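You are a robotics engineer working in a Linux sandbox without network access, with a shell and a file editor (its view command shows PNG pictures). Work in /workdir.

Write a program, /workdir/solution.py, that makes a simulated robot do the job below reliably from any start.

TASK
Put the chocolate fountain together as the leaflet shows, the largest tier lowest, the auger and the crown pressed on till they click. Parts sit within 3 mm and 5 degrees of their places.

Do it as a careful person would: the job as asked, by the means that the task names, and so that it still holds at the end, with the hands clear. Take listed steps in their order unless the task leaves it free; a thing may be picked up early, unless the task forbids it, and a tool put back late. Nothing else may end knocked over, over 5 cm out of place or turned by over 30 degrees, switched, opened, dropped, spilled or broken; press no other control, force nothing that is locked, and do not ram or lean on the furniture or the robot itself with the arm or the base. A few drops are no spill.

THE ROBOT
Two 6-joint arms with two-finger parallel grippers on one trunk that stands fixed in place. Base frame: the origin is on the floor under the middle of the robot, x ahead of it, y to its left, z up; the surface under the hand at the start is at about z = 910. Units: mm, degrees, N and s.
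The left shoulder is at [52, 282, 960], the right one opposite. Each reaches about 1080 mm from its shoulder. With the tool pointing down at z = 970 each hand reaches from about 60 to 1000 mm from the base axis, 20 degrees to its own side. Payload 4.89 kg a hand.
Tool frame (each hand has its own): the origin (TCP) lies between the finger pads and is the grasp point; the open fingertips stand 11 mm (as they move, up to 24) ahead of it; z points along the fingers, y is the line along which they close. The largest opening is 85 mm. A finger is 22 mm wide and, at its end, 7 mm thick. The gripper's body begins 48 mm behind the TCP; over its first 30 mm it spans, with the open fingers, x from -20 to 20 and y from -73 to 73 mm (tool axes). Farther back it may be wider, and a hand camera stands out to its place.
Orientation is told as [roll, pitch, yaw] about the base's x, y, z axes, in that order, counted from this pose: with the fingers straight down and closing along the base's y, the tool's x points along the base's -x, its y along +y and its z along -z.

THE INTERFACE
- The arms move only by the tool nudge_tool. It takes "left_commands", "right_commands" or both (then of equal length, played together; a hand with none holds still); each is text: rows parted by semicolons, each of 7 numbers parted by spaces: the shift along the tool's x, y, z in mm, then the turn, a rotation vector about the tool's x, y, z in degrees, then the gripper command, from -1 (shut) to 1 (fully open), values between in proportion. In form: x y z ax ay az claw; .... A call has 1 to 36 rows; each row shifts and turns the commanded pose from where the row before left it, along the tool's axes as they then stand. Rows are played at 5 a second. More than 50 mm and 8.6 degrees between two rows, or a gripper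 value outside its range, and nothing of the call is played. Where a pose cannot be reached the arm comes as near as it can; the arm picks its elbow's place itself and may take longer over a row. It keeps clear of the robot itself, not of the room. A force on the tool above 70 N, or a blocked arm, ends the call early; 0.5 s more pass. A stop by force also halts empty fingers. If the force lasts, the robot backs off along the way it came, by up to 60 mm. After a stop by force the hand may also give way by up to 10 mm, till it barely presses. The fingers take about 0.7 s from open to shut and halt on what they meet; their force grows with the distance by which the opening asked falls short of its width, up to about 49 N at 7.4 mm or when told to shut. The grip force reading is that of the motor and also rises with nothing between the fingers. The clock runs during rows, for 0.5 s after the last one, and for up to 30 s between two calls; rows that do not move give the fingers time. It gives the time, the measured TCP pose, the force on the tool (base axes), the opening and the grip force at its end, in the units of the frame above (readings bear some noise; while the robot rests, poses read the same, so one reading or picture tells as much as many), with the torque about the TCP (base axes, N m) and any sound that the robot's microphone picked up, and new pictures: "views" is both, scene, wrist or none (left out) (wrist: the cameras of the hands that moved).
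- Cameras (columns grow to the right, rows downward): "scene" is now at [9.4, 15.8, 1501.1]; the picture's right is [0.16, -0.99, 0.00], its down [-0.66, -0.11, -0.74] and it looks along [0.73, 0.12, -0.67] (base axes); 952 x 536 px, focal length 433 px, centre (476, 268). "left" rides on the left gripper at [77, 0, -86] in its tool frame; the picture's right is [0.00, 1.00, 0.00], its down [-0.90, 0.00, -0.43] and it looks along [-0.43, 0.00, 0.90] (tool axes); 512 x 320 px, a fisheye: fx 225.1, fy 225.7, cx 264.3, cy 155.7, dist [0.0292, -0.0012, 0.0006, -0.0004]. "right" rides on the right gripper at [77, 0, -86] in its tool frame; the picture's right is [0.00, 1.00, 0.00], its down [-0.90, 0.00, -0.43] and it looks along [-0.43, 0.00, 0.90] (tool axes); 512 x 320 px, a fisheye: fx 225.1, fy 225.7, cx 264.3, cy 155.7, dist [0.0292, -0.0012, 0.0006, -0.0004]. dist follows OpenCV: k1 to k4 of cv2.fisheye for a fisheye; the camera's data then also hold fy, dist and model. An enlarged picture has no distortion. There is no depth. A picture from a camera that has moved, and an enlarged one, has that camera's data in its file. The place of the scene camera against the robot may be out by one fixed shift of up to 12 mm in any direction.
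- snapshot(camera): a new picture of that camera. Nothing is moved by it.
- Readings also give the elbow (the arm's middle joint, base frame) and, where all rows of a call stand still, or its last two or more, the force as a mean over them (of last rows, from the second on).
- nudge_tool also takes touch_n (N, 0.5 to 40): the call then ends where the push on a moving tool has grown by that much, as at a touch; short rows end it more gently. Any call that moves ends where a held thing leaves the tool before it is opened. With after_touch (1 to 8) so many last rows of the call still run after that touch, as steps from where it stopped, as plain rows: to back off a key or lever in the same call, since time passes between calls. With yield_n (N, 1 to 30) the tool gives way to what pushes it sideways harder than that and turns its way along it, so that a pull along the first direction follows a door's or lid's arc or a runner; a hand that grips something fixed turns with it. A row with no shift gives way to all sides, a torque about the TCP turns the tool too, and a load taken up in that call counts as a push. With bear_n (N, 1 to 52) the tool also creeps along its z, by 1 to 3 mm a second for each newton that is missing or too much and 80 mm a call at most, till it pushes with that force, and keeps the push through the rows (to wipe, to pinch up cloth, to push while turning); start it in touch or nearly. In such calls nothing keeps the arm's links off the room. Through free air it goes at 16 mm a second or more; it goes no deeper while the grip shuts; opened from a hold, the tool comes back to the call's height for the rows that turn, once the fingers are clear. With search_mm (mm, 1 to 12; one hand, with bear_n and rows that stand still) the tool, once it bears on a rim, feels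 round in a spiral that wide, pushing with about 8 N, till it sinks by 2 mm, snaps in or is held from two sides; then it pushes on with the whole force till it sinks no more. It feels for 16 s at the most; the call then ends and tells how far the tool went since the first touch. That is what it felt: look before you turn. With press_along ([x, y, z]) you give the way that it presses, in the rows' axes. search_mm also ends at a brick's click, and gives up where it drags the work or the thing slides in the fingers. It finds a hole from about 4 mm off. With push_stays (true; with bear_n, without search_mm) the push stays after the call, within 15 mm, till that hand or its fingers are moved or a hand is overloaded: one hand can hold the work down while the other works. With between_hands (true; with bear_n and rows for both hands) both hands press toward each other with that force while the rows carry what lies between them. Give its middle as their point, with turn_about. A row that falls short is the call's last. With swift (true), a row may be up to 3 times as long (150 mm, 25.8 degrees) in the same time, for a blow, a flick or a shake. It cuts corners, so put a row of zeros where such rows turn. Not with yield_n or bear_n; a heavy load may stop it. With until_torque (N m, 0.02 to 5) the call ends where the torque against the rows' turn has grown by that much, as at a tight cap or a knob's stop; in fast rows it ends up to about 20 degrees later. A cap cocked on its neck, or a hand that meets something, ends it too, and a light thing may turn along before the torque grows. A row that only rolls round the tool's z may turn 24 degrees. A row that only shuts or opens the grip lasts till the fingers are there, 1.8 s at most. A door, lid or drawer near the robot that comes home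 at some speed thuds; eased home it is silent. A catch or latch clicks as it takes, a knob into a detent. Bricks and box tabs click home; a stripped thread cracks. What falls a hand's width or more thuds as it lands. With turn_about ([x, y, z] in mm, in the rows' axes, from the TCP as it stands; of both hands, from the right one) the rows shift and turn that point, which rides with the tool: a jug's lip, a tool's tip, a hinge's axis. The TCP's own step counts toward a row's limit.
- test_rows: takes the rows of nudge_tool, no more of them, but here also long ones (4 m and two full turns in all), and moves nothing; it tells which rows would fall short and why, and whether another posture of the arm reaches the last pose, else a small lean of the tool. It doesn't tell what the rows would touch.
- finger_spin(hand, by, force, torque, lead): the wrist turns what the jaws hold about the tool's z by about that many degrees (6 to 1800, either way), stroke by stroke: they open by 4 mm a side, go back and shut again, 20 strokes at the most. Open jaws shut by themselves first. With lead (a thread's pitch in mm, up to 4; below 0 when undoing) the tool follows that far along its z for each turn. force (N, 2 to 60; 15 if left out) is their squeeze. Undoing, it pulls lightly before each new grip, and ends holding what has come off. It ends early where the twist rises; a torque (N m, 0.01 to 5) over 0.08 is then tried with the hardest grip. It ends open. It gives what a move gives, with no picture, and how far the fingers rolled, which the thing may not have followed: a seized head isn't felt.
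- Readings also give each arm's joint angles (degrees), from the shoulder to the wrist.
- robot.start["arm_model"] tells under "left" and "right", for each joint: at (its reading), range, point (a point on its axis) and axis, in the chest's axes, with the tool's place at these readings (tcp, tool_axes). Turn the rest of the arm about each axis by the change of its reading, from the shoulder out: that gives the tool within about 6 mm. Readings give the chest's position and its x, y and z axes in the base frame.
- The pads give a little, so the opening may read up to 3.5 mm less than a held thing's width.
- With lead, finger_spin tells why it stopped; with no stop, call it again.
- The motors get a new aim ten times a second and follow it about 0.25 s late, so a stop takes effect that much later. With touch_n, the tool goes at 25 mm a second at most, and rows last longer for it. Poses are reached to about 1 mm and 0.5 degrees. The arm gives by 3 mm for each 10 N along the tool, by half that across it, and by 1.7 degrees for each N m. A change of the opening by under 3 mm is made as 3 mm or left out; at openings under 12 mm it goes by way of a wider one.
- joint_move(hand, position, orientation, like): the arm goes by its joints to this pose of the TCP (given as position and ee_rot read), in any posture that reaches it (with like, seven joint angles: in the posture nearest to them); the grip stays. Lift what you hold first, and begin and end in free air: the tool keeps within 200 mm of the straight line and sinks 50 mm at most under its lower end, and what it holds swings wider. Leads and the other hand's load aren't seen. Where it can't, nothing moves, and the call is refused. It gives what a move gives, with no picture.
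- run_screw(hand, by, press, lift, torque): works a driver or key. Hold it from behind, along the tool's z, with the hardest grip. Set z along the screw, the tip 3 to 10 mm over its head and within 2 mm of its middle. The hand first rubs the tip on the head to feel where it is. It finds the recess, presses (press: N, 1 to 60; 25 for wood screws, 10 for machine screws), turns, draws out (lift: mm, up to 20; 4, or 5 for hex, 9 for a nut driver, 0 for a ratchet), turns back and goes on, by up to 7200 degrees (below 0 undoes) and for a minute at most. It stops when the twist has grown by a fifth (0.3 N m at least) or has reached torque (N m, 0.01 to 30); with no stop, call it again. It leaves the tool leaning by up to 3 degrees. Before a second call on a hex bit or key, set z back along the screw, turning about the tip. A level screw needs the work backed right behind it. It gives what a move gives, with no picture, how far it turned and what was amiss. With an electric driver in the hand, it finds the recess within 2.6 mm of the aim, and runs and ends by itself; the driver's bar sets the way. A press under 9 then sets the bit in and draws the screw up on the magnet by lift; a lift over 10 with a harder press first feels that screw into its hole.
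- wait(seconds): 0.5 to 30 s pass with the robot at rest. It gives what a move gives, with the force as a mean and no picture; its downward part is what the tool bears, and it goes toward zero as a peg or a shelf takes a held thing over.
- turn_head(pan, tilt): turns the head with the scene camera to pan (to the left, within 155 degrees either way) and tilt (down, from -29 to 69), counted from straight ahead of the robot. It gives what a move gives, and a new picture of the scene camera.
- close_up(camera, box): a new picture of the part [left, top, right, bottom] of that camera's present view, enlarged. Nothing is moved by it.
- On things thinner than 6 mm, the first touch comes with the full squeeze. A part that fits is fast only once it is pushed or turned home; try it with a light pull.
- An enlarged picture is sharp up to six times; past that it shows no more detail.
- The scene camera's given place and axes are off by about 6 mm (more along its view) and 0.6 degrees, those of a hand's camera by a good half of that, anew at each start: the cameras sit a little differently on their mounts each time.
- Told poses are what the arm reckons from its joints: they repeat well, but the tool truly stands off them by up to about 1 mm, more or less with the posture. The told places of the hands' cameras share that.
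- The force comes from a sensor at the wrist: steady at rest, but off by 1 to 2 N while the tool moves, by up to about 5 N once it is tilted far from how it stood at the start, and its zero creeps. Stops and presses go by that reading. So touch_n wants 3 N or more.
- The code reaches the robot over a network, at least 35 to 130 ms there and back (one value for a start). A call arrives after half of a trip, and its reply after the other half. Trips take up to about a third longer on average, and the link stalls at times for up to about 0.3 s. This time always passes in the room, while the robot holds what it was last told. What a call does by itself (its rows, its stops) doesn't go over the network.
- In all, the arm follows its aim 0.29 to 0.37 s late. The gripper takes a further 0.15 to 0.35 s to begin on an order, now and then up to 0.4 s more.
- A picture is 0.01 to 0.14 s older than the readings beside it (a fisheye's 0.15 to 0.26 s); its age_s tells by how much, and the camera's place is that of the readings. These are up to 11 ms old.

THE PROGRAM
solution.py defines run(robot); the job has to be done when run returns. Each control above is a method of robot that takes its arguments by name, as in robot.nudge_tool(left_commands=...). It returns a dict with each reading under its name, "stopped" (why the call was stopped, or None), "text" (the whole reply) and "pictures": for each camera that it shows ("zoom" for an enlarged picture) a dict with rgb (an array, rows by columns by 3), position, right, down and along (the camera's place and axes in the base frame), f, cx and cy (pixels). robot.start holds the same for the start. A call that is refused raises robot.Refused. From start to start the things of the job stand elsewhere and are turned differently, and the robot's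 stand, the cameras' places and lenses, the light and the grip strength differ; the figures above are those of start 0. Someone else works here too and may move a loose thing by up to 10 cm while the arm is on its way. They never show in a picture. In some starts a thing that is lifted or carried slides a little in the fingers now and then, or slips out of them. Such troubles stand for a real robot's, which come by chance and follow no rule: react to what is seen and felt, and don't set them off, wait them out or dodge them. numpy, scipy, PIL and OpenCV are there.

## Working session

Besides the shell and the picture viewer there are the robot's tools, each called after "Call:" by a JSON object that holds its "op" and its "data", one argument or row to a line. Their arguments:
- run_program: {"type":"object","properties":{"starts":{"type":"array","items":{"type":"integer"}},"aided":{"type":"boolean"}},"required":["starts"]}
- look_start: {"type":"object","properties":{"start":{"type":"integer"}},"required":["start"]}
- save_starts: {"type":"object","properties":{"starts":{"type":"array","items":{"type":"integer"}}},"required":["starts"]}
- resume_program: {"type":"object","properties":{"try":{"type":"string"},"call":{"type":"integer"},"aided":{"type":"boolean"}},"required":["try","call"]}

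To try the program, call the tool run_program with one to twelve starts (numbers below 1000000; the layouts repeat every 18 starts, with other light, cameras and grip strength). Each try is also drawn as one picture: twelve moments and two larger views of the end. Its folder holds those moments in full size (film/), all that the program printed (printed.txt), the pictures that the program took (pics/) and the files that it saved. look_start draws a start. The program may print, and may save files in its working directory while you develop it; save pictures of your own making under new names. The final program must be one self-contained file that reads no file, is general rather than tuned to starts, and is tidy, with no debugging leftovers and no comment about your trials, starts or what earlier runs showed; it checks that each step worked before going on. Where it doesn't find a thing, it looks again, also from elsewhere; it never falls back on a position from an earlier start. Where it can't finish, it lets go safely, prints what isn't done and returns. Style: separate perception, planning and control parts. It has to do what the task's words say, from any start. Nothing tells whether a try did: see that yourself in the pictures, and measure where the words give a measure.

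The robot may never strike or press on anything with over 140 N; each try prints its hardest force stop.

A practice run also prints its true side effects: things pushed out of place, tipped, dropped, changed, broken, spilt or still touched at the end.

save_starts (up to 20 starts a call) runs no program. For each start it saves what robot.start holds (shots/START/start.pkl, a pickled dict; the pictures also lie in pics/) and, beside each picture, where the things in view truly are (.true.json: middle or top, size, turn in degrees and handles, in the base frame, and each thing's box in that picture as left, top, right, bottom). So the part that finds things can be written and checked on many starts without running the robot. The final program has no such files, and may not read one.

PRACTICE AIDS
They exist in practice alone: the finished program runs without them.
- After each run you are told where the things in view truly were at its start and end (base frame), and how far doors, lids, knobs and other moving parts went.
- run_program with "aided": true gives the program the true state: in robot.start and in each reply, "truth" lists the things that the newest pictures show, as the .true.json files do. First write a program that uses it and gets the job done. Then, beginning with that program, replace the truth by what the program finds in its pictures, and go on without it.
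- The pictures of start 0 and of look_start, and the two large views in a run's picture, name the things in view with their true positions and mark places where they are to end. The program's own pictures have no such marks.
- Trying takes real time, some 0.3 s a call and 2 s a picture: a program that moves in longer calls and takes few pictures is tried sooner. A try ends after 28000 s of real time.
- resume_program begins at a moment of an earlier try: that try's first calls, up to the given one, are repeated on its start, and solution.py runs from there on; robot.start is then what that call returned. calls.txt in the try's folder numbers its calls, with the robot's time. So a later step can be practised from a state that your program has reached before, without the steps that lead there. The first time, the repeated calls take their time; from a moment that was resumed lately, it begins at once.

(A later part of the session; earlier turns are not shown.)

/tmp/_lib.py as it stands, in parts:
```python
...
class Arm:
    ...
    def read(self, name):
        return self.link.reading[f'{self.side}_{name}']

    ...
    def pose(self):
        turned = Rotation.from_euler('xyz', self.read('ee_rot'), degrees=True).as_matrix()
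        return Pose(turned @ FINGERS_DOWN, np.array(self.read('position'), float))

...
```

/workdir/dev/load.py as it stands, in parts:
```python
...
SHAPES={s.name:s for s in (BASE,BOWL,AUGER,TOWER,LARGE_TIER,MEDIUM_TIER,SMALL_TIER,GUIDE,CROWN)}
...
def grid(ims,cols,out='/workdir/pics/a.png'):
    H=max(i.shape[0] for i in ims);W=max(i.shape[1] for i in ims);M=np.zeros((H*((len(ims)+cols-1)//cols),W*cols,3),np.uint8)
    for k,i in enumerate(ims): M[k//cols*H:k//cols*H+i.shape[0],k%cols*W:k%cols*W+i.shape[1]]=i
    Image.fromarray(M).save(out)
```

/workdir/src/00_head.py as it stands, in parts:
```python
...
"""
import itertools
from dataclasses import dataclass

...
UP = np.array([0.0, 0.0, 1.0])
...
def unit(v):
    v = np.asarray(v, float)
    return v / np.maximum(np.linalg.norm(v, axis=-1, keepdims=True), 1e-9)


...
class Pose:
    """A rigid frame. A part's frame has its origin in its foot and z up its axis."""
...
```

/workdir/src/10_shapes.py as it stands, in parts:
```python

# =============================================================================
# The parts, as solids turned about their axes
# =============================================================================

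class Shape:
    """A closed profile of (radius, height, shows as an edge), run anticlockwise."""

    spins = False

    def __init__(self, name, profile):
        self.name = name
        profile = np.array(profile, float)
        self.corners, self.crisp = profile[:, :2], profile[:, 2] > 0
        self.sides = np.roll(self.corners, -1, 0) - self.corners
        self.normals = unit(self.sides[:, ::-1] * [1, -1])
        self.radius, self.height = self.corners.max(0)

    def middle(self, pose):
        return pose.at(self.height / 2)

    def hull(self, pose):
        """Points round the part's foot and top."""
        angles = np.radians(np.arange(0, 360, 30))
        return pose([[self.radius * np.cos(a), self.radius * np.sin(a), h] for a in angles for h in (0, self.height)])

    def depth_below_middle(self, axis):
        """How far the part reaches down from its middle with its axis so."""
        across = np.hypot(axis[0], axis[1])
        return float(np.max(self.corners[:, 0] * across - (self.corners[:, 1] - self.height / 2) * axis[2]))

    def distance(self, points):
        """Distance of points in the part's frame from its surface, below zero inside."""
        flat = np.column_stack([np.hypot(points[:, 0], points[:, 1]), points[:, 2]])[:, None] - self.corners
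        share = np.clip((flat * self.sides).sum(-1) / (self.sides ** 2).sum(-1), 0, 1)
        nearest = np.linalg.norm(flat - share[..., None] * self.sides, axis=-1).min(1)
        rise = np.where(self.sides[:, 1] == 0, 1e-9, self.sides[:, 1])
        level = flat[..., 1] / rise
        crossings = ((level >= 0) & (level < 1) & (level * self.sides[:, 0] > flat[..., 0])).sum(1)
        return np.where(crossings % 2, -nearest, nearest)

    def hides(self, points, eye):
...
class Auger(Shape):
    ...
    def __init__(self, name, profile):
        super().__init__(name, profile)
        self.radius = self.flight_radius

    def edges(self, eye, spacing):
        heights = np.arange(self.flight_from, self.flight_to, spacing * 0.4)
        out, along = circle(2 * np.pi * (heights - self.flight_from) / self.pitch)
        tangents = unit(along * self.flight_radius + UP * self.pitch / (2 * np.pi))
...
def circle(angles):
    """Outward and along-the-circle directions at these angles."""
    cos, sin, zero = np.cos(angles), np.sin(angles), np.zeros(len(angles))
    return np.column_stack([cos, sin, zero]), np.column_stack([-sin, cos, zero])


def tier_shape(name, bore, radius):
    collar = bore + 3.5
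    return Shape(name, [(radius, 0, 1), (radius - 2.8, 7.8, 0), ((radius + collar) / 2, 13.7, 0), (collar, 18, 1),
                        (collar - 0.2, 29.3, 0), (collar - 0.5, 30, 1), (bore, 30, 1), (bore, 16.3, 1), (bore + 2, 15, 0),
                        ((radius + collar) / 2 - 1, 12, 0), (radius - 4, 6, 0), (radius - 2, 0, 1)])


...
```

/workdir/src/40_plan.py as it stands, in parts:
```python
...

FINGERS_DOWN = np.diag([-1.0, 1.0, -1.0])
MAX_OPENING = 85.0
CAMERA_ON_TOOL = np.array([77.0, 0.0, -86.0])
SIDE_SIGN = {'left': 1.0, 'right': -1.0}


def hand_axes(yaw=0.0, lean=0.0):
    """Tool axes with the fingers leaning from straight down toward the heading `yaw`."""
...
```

View /workdir/start0/pics/000_scene.png

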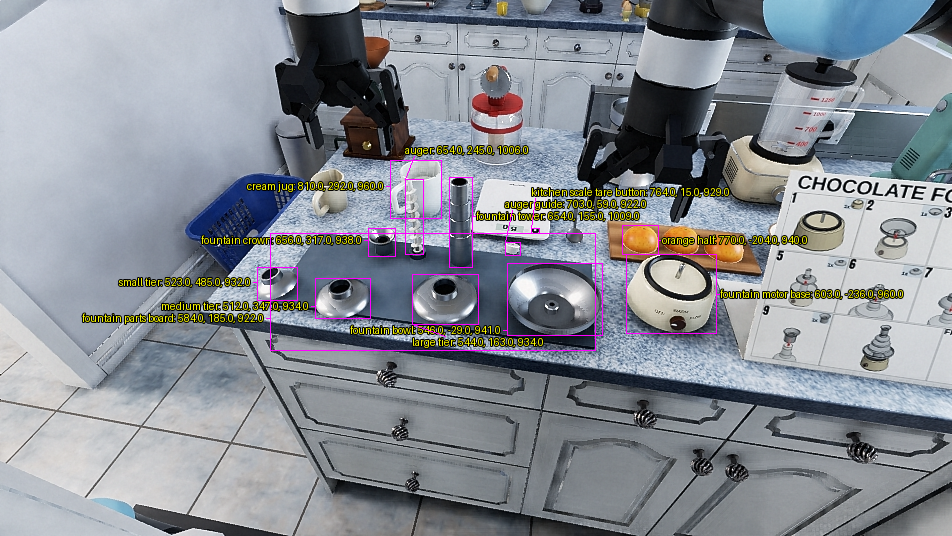

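```bash
cd /workdir; cat > dev/t7.py <<'E'
exec(open('/workdir/dev/load.py').read())
ims=[]
for s in (25,19,18,29,33,35):
    D=pickle.load(open(f'runs/010_start{s}/data.pkl','rb'))
    print(s,D['cal'][-1]['rgb'].shape,{k:(t['centre'],t['tilt'],t['yaw']) for k,t in D['truth'].items() if t['tilt']>0})
    for n,vs in D['looks'].items():
        if n in('tower','guide','crown'):
            for v in vs: ims.append(cv2.resize(v['rgb'],(384,384),interpolation=cv2.INTER_AREA))
grid(ims,4)
D=pickle.load(open(f'runs/010_start25/data.pkl','rb'))
Image.fromarray(D['cal'][-1]['rgb']).save('pics/b.png')
E
python3 dev/t7.py
```

```text
25 (693, 2156, 3) {'tower': ([807.0, 75.0, 932.0], 90, 68.0), 'small tier': ([513.0, 339.0, 933.0], 13, 0.0)}
19 (728, 2261, 3) {'tower': ([758.0, -37.0, 949.0], 90, -93.0)}
18 (749, 2317, 3) {'small tier': ([523.0, 485.0, 932.0], 11, 147.0), 'guide': ([703.0, 58.0, 922.0], 26, 54.0)}
29 (767, 2383, 3) {'small tier': ([495.0, 336.0, 931.0], 9, 20.0), 'guide': ([702.0, 13.0, 923.0], 58, 84.0)}
33 (928, 2884, 3) {'guide': ([642.0, 221.0, 924.0], 90, -88.0)}
35 (900, 2793, 3) {'crown': ([726.0, 445.0, 934.0], 20, 17.0)}
```

View /workdir/pics/a.png

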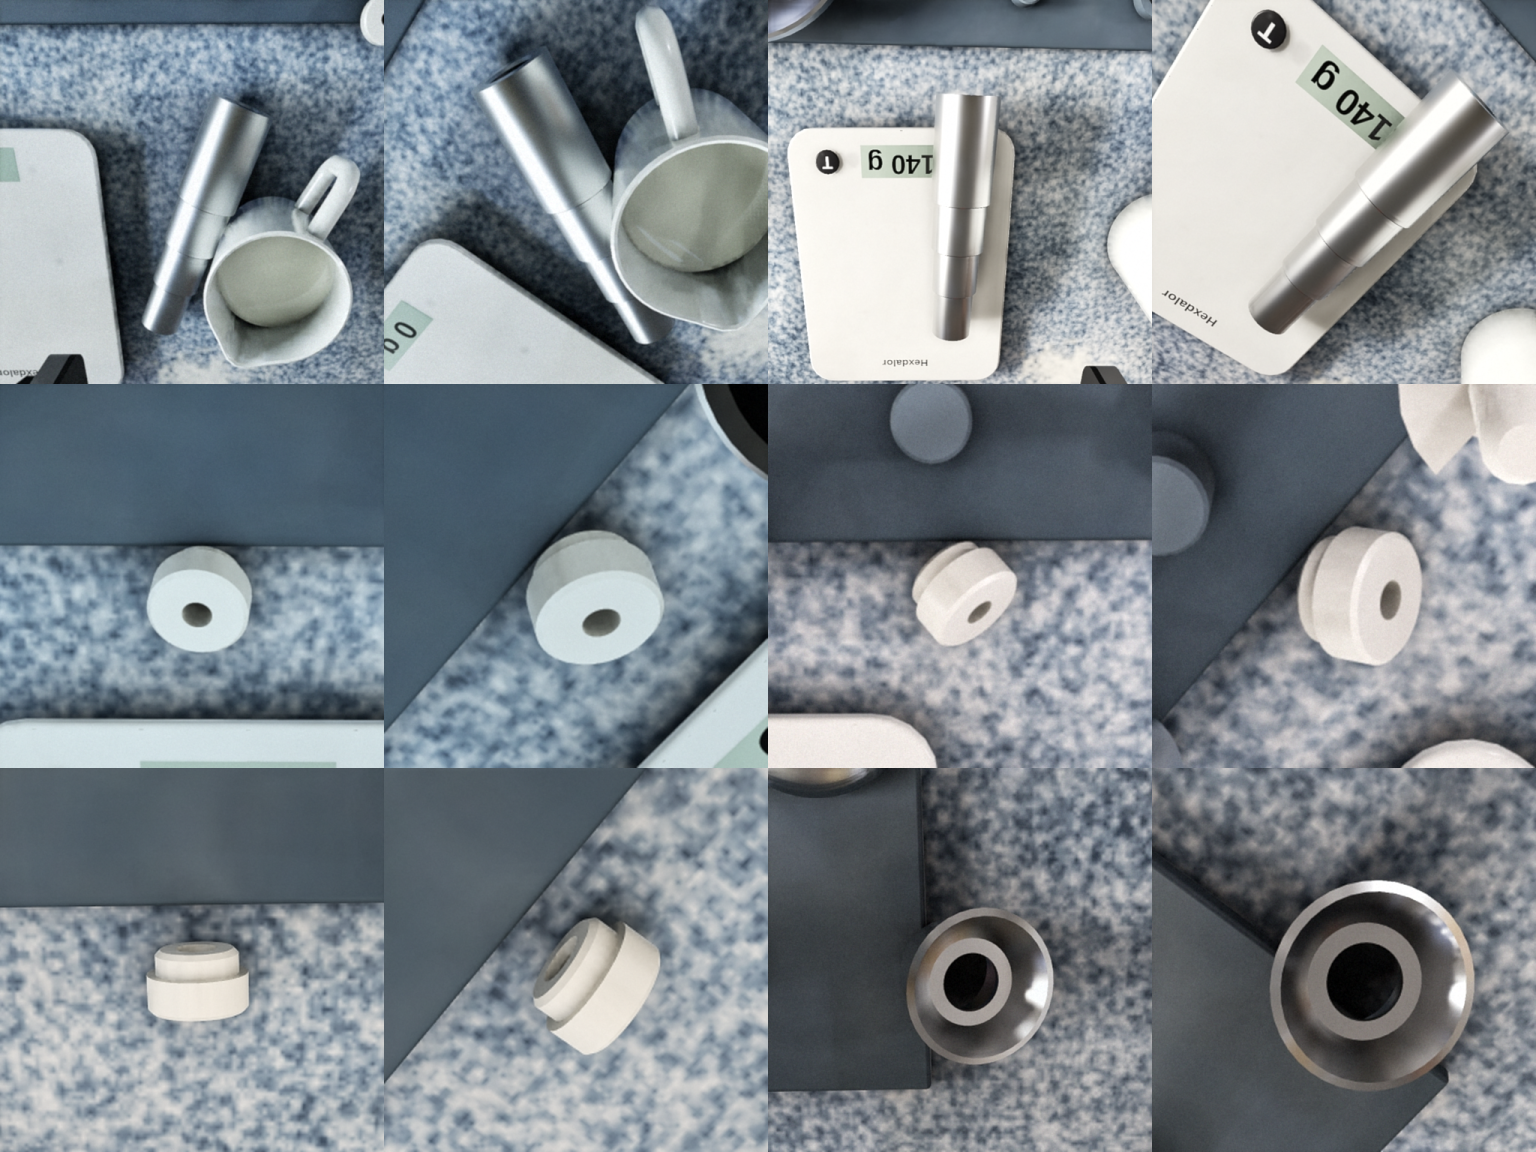

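View /workdir/pics/b.png

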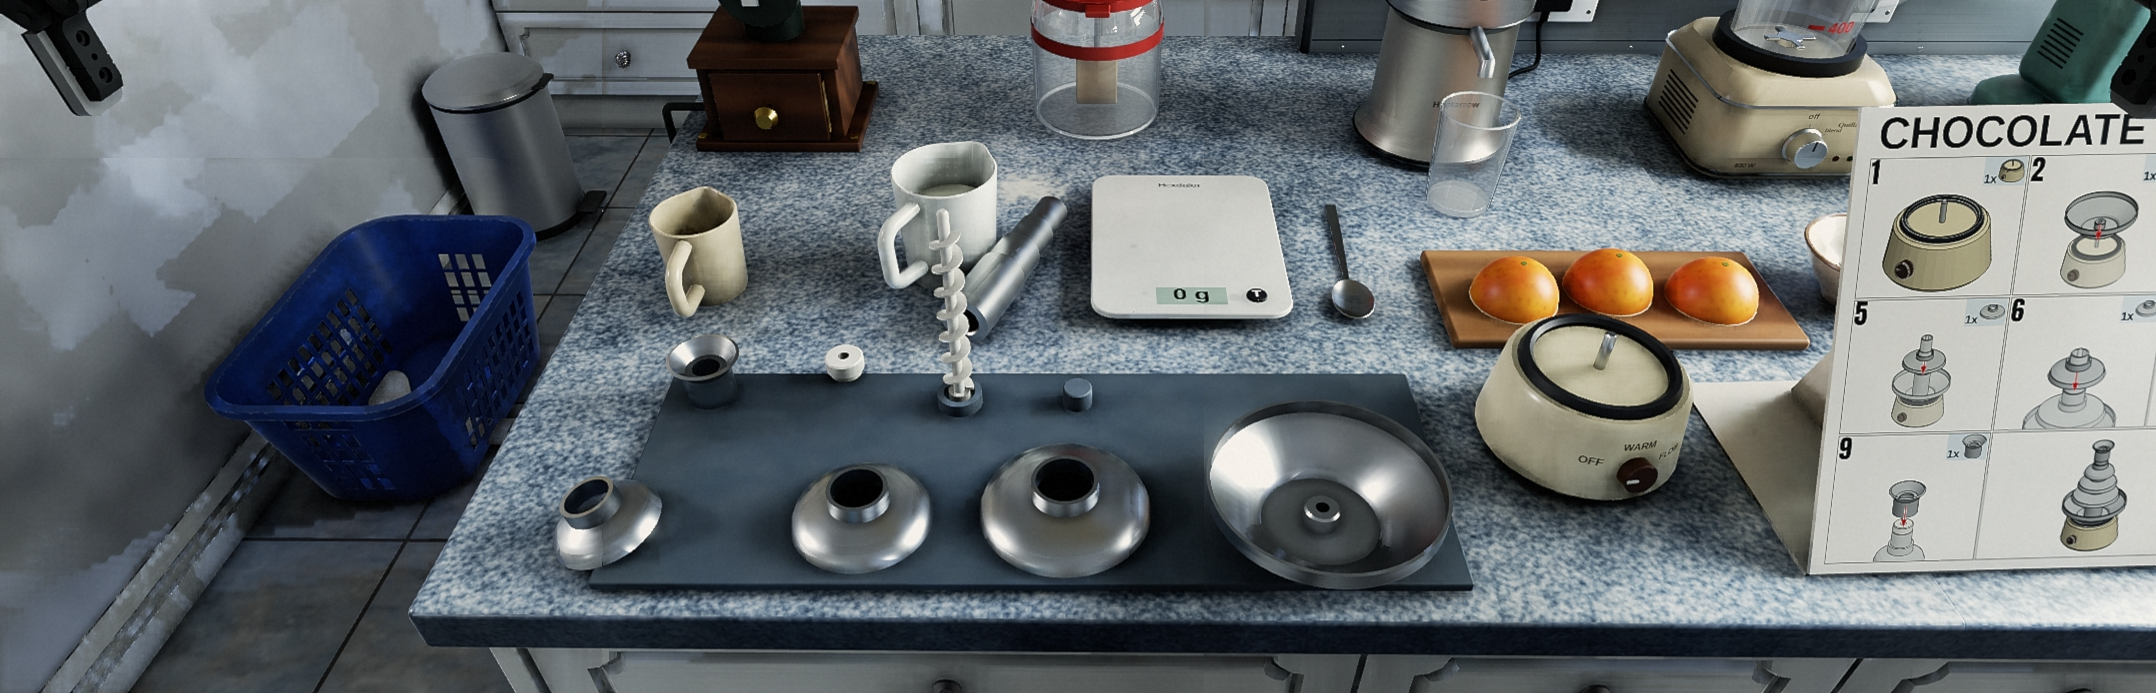

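```bash
cd /workdir; python3 - <<'E'
import pickle,json,glob
import numpy as np
s=pickle.load(open('shots/0/start.pkl','rb'))
print([k for k in s])
print(s['arm_model']['right'])
for i in range(18):
    f=glob.glob(f'shots/{i}/**/*scene*.true.json',recursive=True)[0]
    T=json.load(open(f)); T=T if isinstance(T,list) else T['things']
    d={t['name']:t for t in T}
    g=lambda n:(np.round(d[n]['centre'][:2]).astype(int).tolist() if n in d else None)
    print(i,'board',g('fountain parts board'),d.get('fountain parts board',{}).get('yaw'),*[(n[-6:],g(n)) for n in('fountain motor base','fountain bowl','large tier','medium tier','small tier','auger','fountain tower','auger guide','fountain crown')])
E
```

```text
['stopped', 'text', 'clock', 'left_position', 'left_ee_rot', 'left_force', 'left_moment', 'left_width', 'left_grasp_force', 'left_joint angles', 'left_elbow', 'right_position', 'right_ee_rot', 'right_force', 'right_moment', 'right_width', 'right_grasp_force', 'right_joint angles', 'right_elbow', 'chest position', 'chest axes', 'head pan, tilt', 'pictures', 'arm_model']
{'at': [23.55, 1.64, 0.0, 79.16, 80.83, 89.99, 23.56], 'range': [[-170.0, 170.0], [-95.0, 112.0], [0.0, 0.0], [2.0, 164.0], [-66.0, 273.0], [-170.0, 170.0], [-175.0, 175.0]], 'point': [[60.0, -420.0, 0.0], [4.9, -293.5, 0.0], [4.9, -293.5, 0.0], [68.3, -408.7, 424.8], [423.1, -254.2, 487.5], [372.3, -137.7, 487.5], [464.0, -97.7, 387.6]], 'axis': [[0.0, 0.0, 1.0], [-0.3995, 0.9167, 0.0], [0.0, 0.0, 0.0], [-0.3995, 0.9167, 0.0], [0.3995, -0.9167, 0.0], [-0.9167, -0.3995, -0.0006], [0.0004, 0.0005, -1.0]], 'slides': [False, False, False, False, False, False, False], 'tcp': [464.1, -97.7, 245.6], 'tool_axes': [[-1.0, 0.0002, -0.0004], [0.0002, 1.0, 0.0005], [0.0004, 0.0005, -1.0]]}
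0 board [584, 185] -90.0 ('r base', [603, -236]) ('n bowl', [546, -29]) ('e tier', [544, 163]) ('m tier', [512, 347]) ('l tier', [523, 485]) ('auger', [654, 245]) (' tower', [654, 155]) (' guide', [703, 59]) (' crown', [656, 317])
1 board [533, 37] -91.0 ('r base', [504, -374]) ('n bowl', [557, -176]) ('e tier', [493, 16]) ('m tier', [488, 156]) ('l tier', [484, 273]) ('auger', [605, 95]) (' tower', [758, -37]) (' guide', [608, 148]) (' crown', [583, 311])
2 board [687, 159] -90.0 ('r base', [644, -227]) ('n bowl', [688, -36]) ('e tier', [647, 137]) ('m tier', [638, 277]) ('l tier', [585, 440]) ('auger', [757, 220]) (' tower', [757, 130]) (' guide', [759, 270]) (' crown', [719, 413])
3 board [523, 121] -90.0 ('r base', [503, -278]) ('n bowl', [508, -99]) ('e tier', [454, 94]) ('m tier', [474, 239]) ('l tier', [418, 400]) ('auger', [592, 181]) (' tower', [742, 29]) (' guide', [625, 130]) (' crown', [576, 390])
4 board [582, 141] -91.0 ('r base', [587, -269]) ('n bowl', [577, -54]) ('e tier', [503, 115]) ('m tier', [537, 261]) ('l tier', [537, 430]) ('auger', [653, 200]) (' tower', [651, 110]) (' guide', [664, 263]) (' crown', [666, 380])
5 board [541, 58] -89.0 ('r base', [510, -374]) ('n bowl', [503, -169]) ('e tier', [502, 35]) ('m tier', [492, 175]) ('l tier', [471, 314]) ('auger', [610, 119]) (' tower', [631, -84]) (' guide', [588, 207]) (' crown', [612, 303])
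6 board [484, -15] -90.0 ('r base', [500, -421]) ('n bowl', [484, -210]) ('e tier', [444, -37]) ('m tier', [404, 100]) ('l tier', [391, 260]) ('auger', [554, 45]) (' tower', [587, -55]) (' guide', [511, 290]) (' crown', [588, 129])
7 board [570, 45] -90.0 ('r base', [610, -358]) ('n bowl', [517, -152]) ('e tier', [530, 22]) ('m tier', [521, 162]) ('l tier', [513, 339]) ('auger', [640, 105]) (' tower', [807, 74]) (' guide', [673, 198]) (' crown', [648, 298])
8 board [575, -37] -92.0 ('r base', [524, -434]) ('n bowl', [568, -232]) ('e tier', [534, -58]) ('m tier', [502, 77]) ('l tier', [536, 219]) ('auger', [647, 20]) (' tower', [796, -116]) (' guide', [616, 102]) (' crown', [672, 217])
9 board [541, 86] -91.0 ('r base', [543, -327]) ('n bowl', [524, -115]) ('e tier', [500, 65]) ('m tier', [495, 205]) ('l tier', [512, 339]) ('auger', [612, 145]) (' tower', [593, 223]) (' guide', [605, 373]) (' crown', [605, 315])
10 board [582, 49] -89.0 ('r base', [581, -367]) ('n bowl', [547, -152]) ('e tier', [510, 32]) ('m tier', [556, 186]) ('l tier', [530, 328]) ('auger', [652, 109]) (' tower', [626, 57]) (' guide', [669, 162]) (' crown', [631, 313])
11 board [584, 35] -90.0 ('r base', [573, -378]) ('n bowl', [560, -194]) ('e tier', [544, 13]) ('m tier', [557, 150]) ('l tier', [495, 336]) ('auger', [654, 95]) (' tower', [684, -67]) (' guide', [702, 13]) (' crown', [632, 303])
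12 board [584, -15] -90.0 ('r base', [603, -416]) ('n bowl', [624, -218]) ('e tier', [516, -40]) ('m tier', [536, 103]) ('l tier', [498, 266]) ('auger', [654, 45]) (' tower', [659, -87]) (' guide', [637, 112]) (' crown', [659, 224])
13 board [626, 59] -92.0 ('r base', [662, -342]) ('n bowl', [573, -131]) ('e tier', [586, 39]) ('m tier', [581, 215]) ('l tier', [565, 337]) ('auger', [699, 116]) (' tower', [859, -25]) (' guide', [677, 157]) (' crown', [724, 340])
14 board [523, 129] -90.0 ('r base', [533, -282]) ('n bowl', [567, -68]) ('e tier', [483, 107]) ('m tier', [448, 251]) ('l tier', [445, 389]) ('auger', [592, 190]) (' tower', [593, 100]) (' guide', [594, 244]) (' crown', [602, 333])
15 board [519, 47] -89.0 ('r base', [501, -349]) ('n bowl', [521, -148]) ('e tier', [479, 24]) ('m tier', [469, 164]) ('l tier', [469, 328]) ('auger', [588, 108]) (' tower', [588, 54]) (' guide', [642, 221]) (' crown', [597, 325])
16 board [531, 51] -88.0 ('r base', [536, -387]) ('n bowl', [540, -144]) ('e tier', [452, 29]) ('m tier', [478, 167]) ('l tier', [465, 322]) ('auger', [599, 114]) (' tower', [596, -26]) (' guide', [601, 159]) (' crown', [608, 326])
17 board [673, 140] -89.0 ('r base', [673, -281]) ('n bowl', [701, -66]) ('e tier', [625, 130]) ('m tier', [623, 258]) ('l tier', [627, 394]) ('auger', [742, 201]) (' tower', [762, 138]) (' guide', [719, 310]) (' crown', [726, 445])
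```

```bash
cd /workdir; python3 - <<'E'
s=open('src/10_shapes.py').read()
s=s.replace("""        self.radius, self.height = self.corners.max(0)

    def middle""","""        self.radius, self.height = self.corners.max(0)

    @functools.cached_property
    def skin(self):
        \"\"\"Points spread over the part's surface, in its own frame.\"\"\"
        spacing = max(5.0, self.radius / 8)
        rings = [corner + side * share for corner, side in zip(self.corners, self.sides)
                 for share in np.arange(0, 1, spacing / np.linalg.norm(side))]
        return np.vstack([r * circle(np.arange(0, 2 * np.pi, spacing / max(r, 1)))[0] + h * UP for r, h in rings])

    def middle""")
s=s.replace("""        self.radius = self.flight_radius

""","""        self.radius = self.flight_radius
        bulk = rod(name, self.radius, self.height)
        self.skin, self.distance = bulk.skin, bulk.distance

""")
s=s.replace("""def tier_shape(""","""def rod(name, radius, height):
    return Shape(name, [(0, 0, 0), (radius, 0, 1), (radius, height, 1), (0, height, 0)])


def tier_shape(""")
s=s.rstrip('\n')+'''


# =============================================================================
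# The robot's own shape
# =============================================================================

FINGERS_DOWN = np.diag([-1.0, 1.0, -1.0])
MAX_OPENING = 85.0
PAD_HALF_WIDTH = 11.0
CAMERA_ON_TOOL = np.array([77.0, 0.0, -86.0])
SIDE_SIGN = {'left': 1.0, 'right': -1.0}


def fingertip_reach(opening):
    """How far the fingertips stand ahead of the TCP."""
    return np.sqrt(57.15 ** 2 - (opening / 2 - 4.9) ** 2) - 33.0


class Hand:
    """The gripper at one opening, as boxes in the tool's frame."""

    def __init__(self, opening):
        tip, gap = fingertip_reach(opening), opening / 2
        finger = [(-11, gap, tip - 22, 11, gap + 8, tip), (-11, gap, tip - 38, 11, gap + 14, tip - 22),
                  (-16, gap, tip - 54, 16, gap + 33, tip - 36), (-18, gap / 2, -85, 18, gap / 2 + 55, tip - 54)]
        mirrored = [(x0, -y1, z0, x1, -y0, z1) for x0, y0, z0, x1, y1, z1 in finger]
        body = [(-20, -40, -85, 20, 40, -44), (-38, -38, -242, 38, 38, -85),
                (-52, -16, -113, -20, 16, -75), (20, -14, -112, 97, 14, -76)]
        self.low, self.high = np.split(np.array(finger + mirrored + body, float), 2, axis=1)
        self.corners = np.vstack([np.where(pick, self.high, self.low) for pick in itertools.product((0, 1), repeat=3)])

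    def distance(self, points):
        outside = np.maximum(np.maximum(self.low - points[:, None], points[:, None] - self.high), 0)
        return np.sqrt((outside ** 2).sum(-1).min(1))

    def hides(self, points, eye):
        others = ~np.all((self.low < eye) & (eye < self.high), axis=1)
        ray = (eye - points)[:, None] + 1e-9
        cuts = (self.low[others] - points[:, None]) / ray, (self.high[others] - points[:, None]) / ray
        enter, leave = np.minimum(*cuts).max(-1), np.maximum(*cuts).min(-1)
        return ((enter < leave) & (leave > 0) & (enter < 1)).any(1)


class Posture:
    """How an arm stands, elbow up, with its tool at a pose. The left arm mirrors the right."""

    shoulder = np.array([60.0, -420.0, 960.0])
    upper_arm, forearm, wrist_offset, wrist_link, tool_length = 425.0, 392.0, 134.0, 100.0, 242.0

    def __init__(self, side, pose):
        mirror = np.array([1.0, -SIDE_SIGN[side], 1.0])
        across, along = pose.R[:, 0] * mirror, pose.axis * mirror
        centre = pose.p * mirror - self.tool_length * along - self.shoulder
        heading = np.arctan2(centre[1], centre[0]) - np.arcsin(self.wrist_offset / max(np.hypot(*centre[:2]), 135))
        outward = np.array([np.cos(heading), np.sin(heading), 0.0])
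        aside = np.array([-outward[1], outward[0], 0.0])
        link = np.cross(along, aside)
        self.wrist_bend = float(np.degrees(np.arcsin(min(np.linalg.norm(link), 1.0))))
        link = unit(link)
        self.roll = float(np.degrees(np.arctan2(np.cross(across, link) @ along, -link @ across))) * mirror[1]
        wrist = centre - self.wrist_offset * aside - self.wrist_link * link
        self.stretch = float(np.linalg.norm(wrist))
        spread = (self.upper_arm ** 2 + self.stretch ** 2 - self.forearm ** 2) / (2 * self.upper_arm * self.stretch)
        rise = np.arctan2(wrist[2], wrist @ outward) + np.arccos(np.clip(spread, -1, 1))
        elbow = self.upper_arm * (np.cos(rise) * outward + np.sin(rise) * UP)
        offset = self.wrist_offset * aside
        joints = [offset, elbow + offset, elbow, wrist, wrist + offset, centre]
        self.joints = (np.array(joints) + self.shoulder) * mirror

    @property
    def possible(self):
        return 260 < self.stretch < 806 and abs(self.roll) < 168 and self.wrist_bend > 25

    def distance(self, points):
        """How near the arm's links come to the points."""
        start, span = self.joints[:-1], np.diff(self.joints, axis=0)
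        offset = points[:, None] - start
        share = np.clip((offset * span).sum(-1) / (span ** 2).sum(-1), 0, 1)
        return np.sqrt(((offset - share[..., None] * span) ** 2).sum(-1).min()) - 62.0
'''
open('src/10_shapes.py','w').write(s)
s=open('src/00_head.py').read()
s=s.replace("import itertools\n","import functools\nimport itertools\n")
open('src/00_head.py','w').write(s)
s=open('src/40_plan.py').read()
s=s.replace('''FINGERS_DOWN = np.diag([-1.0, 1.0, -1.0])
MAX_OPENING = 85.0
CAMERA_ON_TOOL = np.array([77.0, 0.0, -86.0])
SIDE_SIGN = {'left': 1.0, 'right': -1.0}


''','')
open('src/40_plan.py','w').write(s)
E
cat > dev/t8.py <<'E'
exec(open('/workdir/dev/load.py').read())
for i in (0,3,7):
    s=pickle.load(open(f'shots/{i}/start.pkl','rb'))
    for side in SIDE_SIGN:
        P=Pose(Rotation.from_euler('xyz',s[side+'_ee_rot'],degrees=True).as_matrix()@FINGERS_DOWN,np.array(s[side+'_position']))
        q=Posture(side,P);print(side,q.roll,q.stretch,q.wrist_bend,q.joints[1:3],s[side+'_elbow'],s[side+'_joint angles'],s['chest position'],s['arm_model'][side]['axis'][-1])
print({n:len(s.skin) for n,s in SHAPES.items()})
E
python3 dev/t8.py; head -30 runs/006_start14/calls.txt | cut -c1-250; grep -i -m5 "sound\|heard\|click" -r runs/00*/printed.txt | cut -c1-300
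```

```text
left -3.1252813260499233 625.750348504446 90.0 [[  17.39  288.13 1383.53]
 [  24.7   421.93 1383.53]] [23.8, 415.1, 1383.9] [3.2, -4.8, 0.0, 80.1, 75.4, 90.0, 3.2] [0.0, 0.0, 960.1] [-0.0003, -0.0002, 1.0]
right 23.58136604887619 630.3813253353803 90.0 [[  17.84 -292.19 1384.82]
 [  71.45 -415.   1384.82]] [67.9, -409.0, 1385.1] [23.5, 1.6, 0.0, 79.2, 80.8, 90.0, 23.6] [0.0, 0.0, 960.1] [0.0004, 0.0005, -1.0]
left -9.313293928179183 631.8983951408484 90.0 [[ -39.49  300.53 1377.62]
 [ -17.81  432.76 1377.62]] [-19.0, 426.1, 1378.0] [9.3, -10.7, 0.0, 78.8, 68.0, 90.0, 9.4] [-0.2, 0.1, 959.8] [0.0004, -0.0003, 1.0]
right 7.655214087255195 596.8412739841635 89.99999914622636 [[  28.1  -289.08 1384.76]
 [  45.95 -421.89 1384.76]] [45.0, -415.0, 1385.0] [7.6, -1.9, 0.0, 86.2, 84.3, 90.0, 7.6] [-0.2, 0.1, 959.8] [-0.0002, 0.0002, -1.0]
left -8.573819219158588 602.4778346562081 89.98509163273357 [[  33.71  288.45 1384.95]
 [  53.68  420.95 1384.95]] [51.9, 414.2, 1385.1] [8.6, -0.9, 0.0, 85.1, 84.2, 90.0, 8.6] [0.1, -0.0, 960.2] [0.0011, 0.0, 1.0]
right 3.7198517488215064 611.6101134863749 89.99351218742875 [[  15.74 -288.59 1383.5 ]
 [  24.43 -422.31 1383.5 ]] [24.0, -415.0, 1384.2] [3.7, -4.8, 0.0, 83.1, 78.2, 90.0, 3.7] [0.1, -0.0, 960.2] [-0.0019, 0.0004, -1.0]
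{'base': 1017, 'bowl': 813, 'auger': 642, 'tower': 1653, 'large tier': 738, 'medium tier': 834, 'small tier': 768, 'guide': 191, 'crown': 547}
1 1.5 s nudge_tool
2 2.5 s nudge_tool
3 3.4 s nudge_tool
4 4.3 s nudge_tool
5 5.3 s nudge_tool
6 6.2 s nudge_tool
7 7.1 s nudge_tool
8 8.8 s nudge_tool
9 10.2 s nudge_tool
10 10.3 s test_rows
11 12.2 s nudge_tool
12 14.3 s nudge_tool
13 15.9 s nudge_tool
14 17.8 s nudge_tool
15 19.2 s nudge_tool
16 20.7 s nudge_tool
17 22.2 s nudge_tool
18 23.6 s nudge_tool
19 26.3 s nudge_tool
20 27.6 s nudge_tool
21 28.9 s nudge_tool
22 30.7 s nudge_tool
23 32.0 s nudge_tool
24 33.7 s nudge_tool
25 35.1 s nudge_tool
26 36.4 s nudge_tool
27 38.1 s nudge_tool
28 39.5 s nudge_tool
29 41.4 s nudge_tool
30 42.7 s nudge_tool
```

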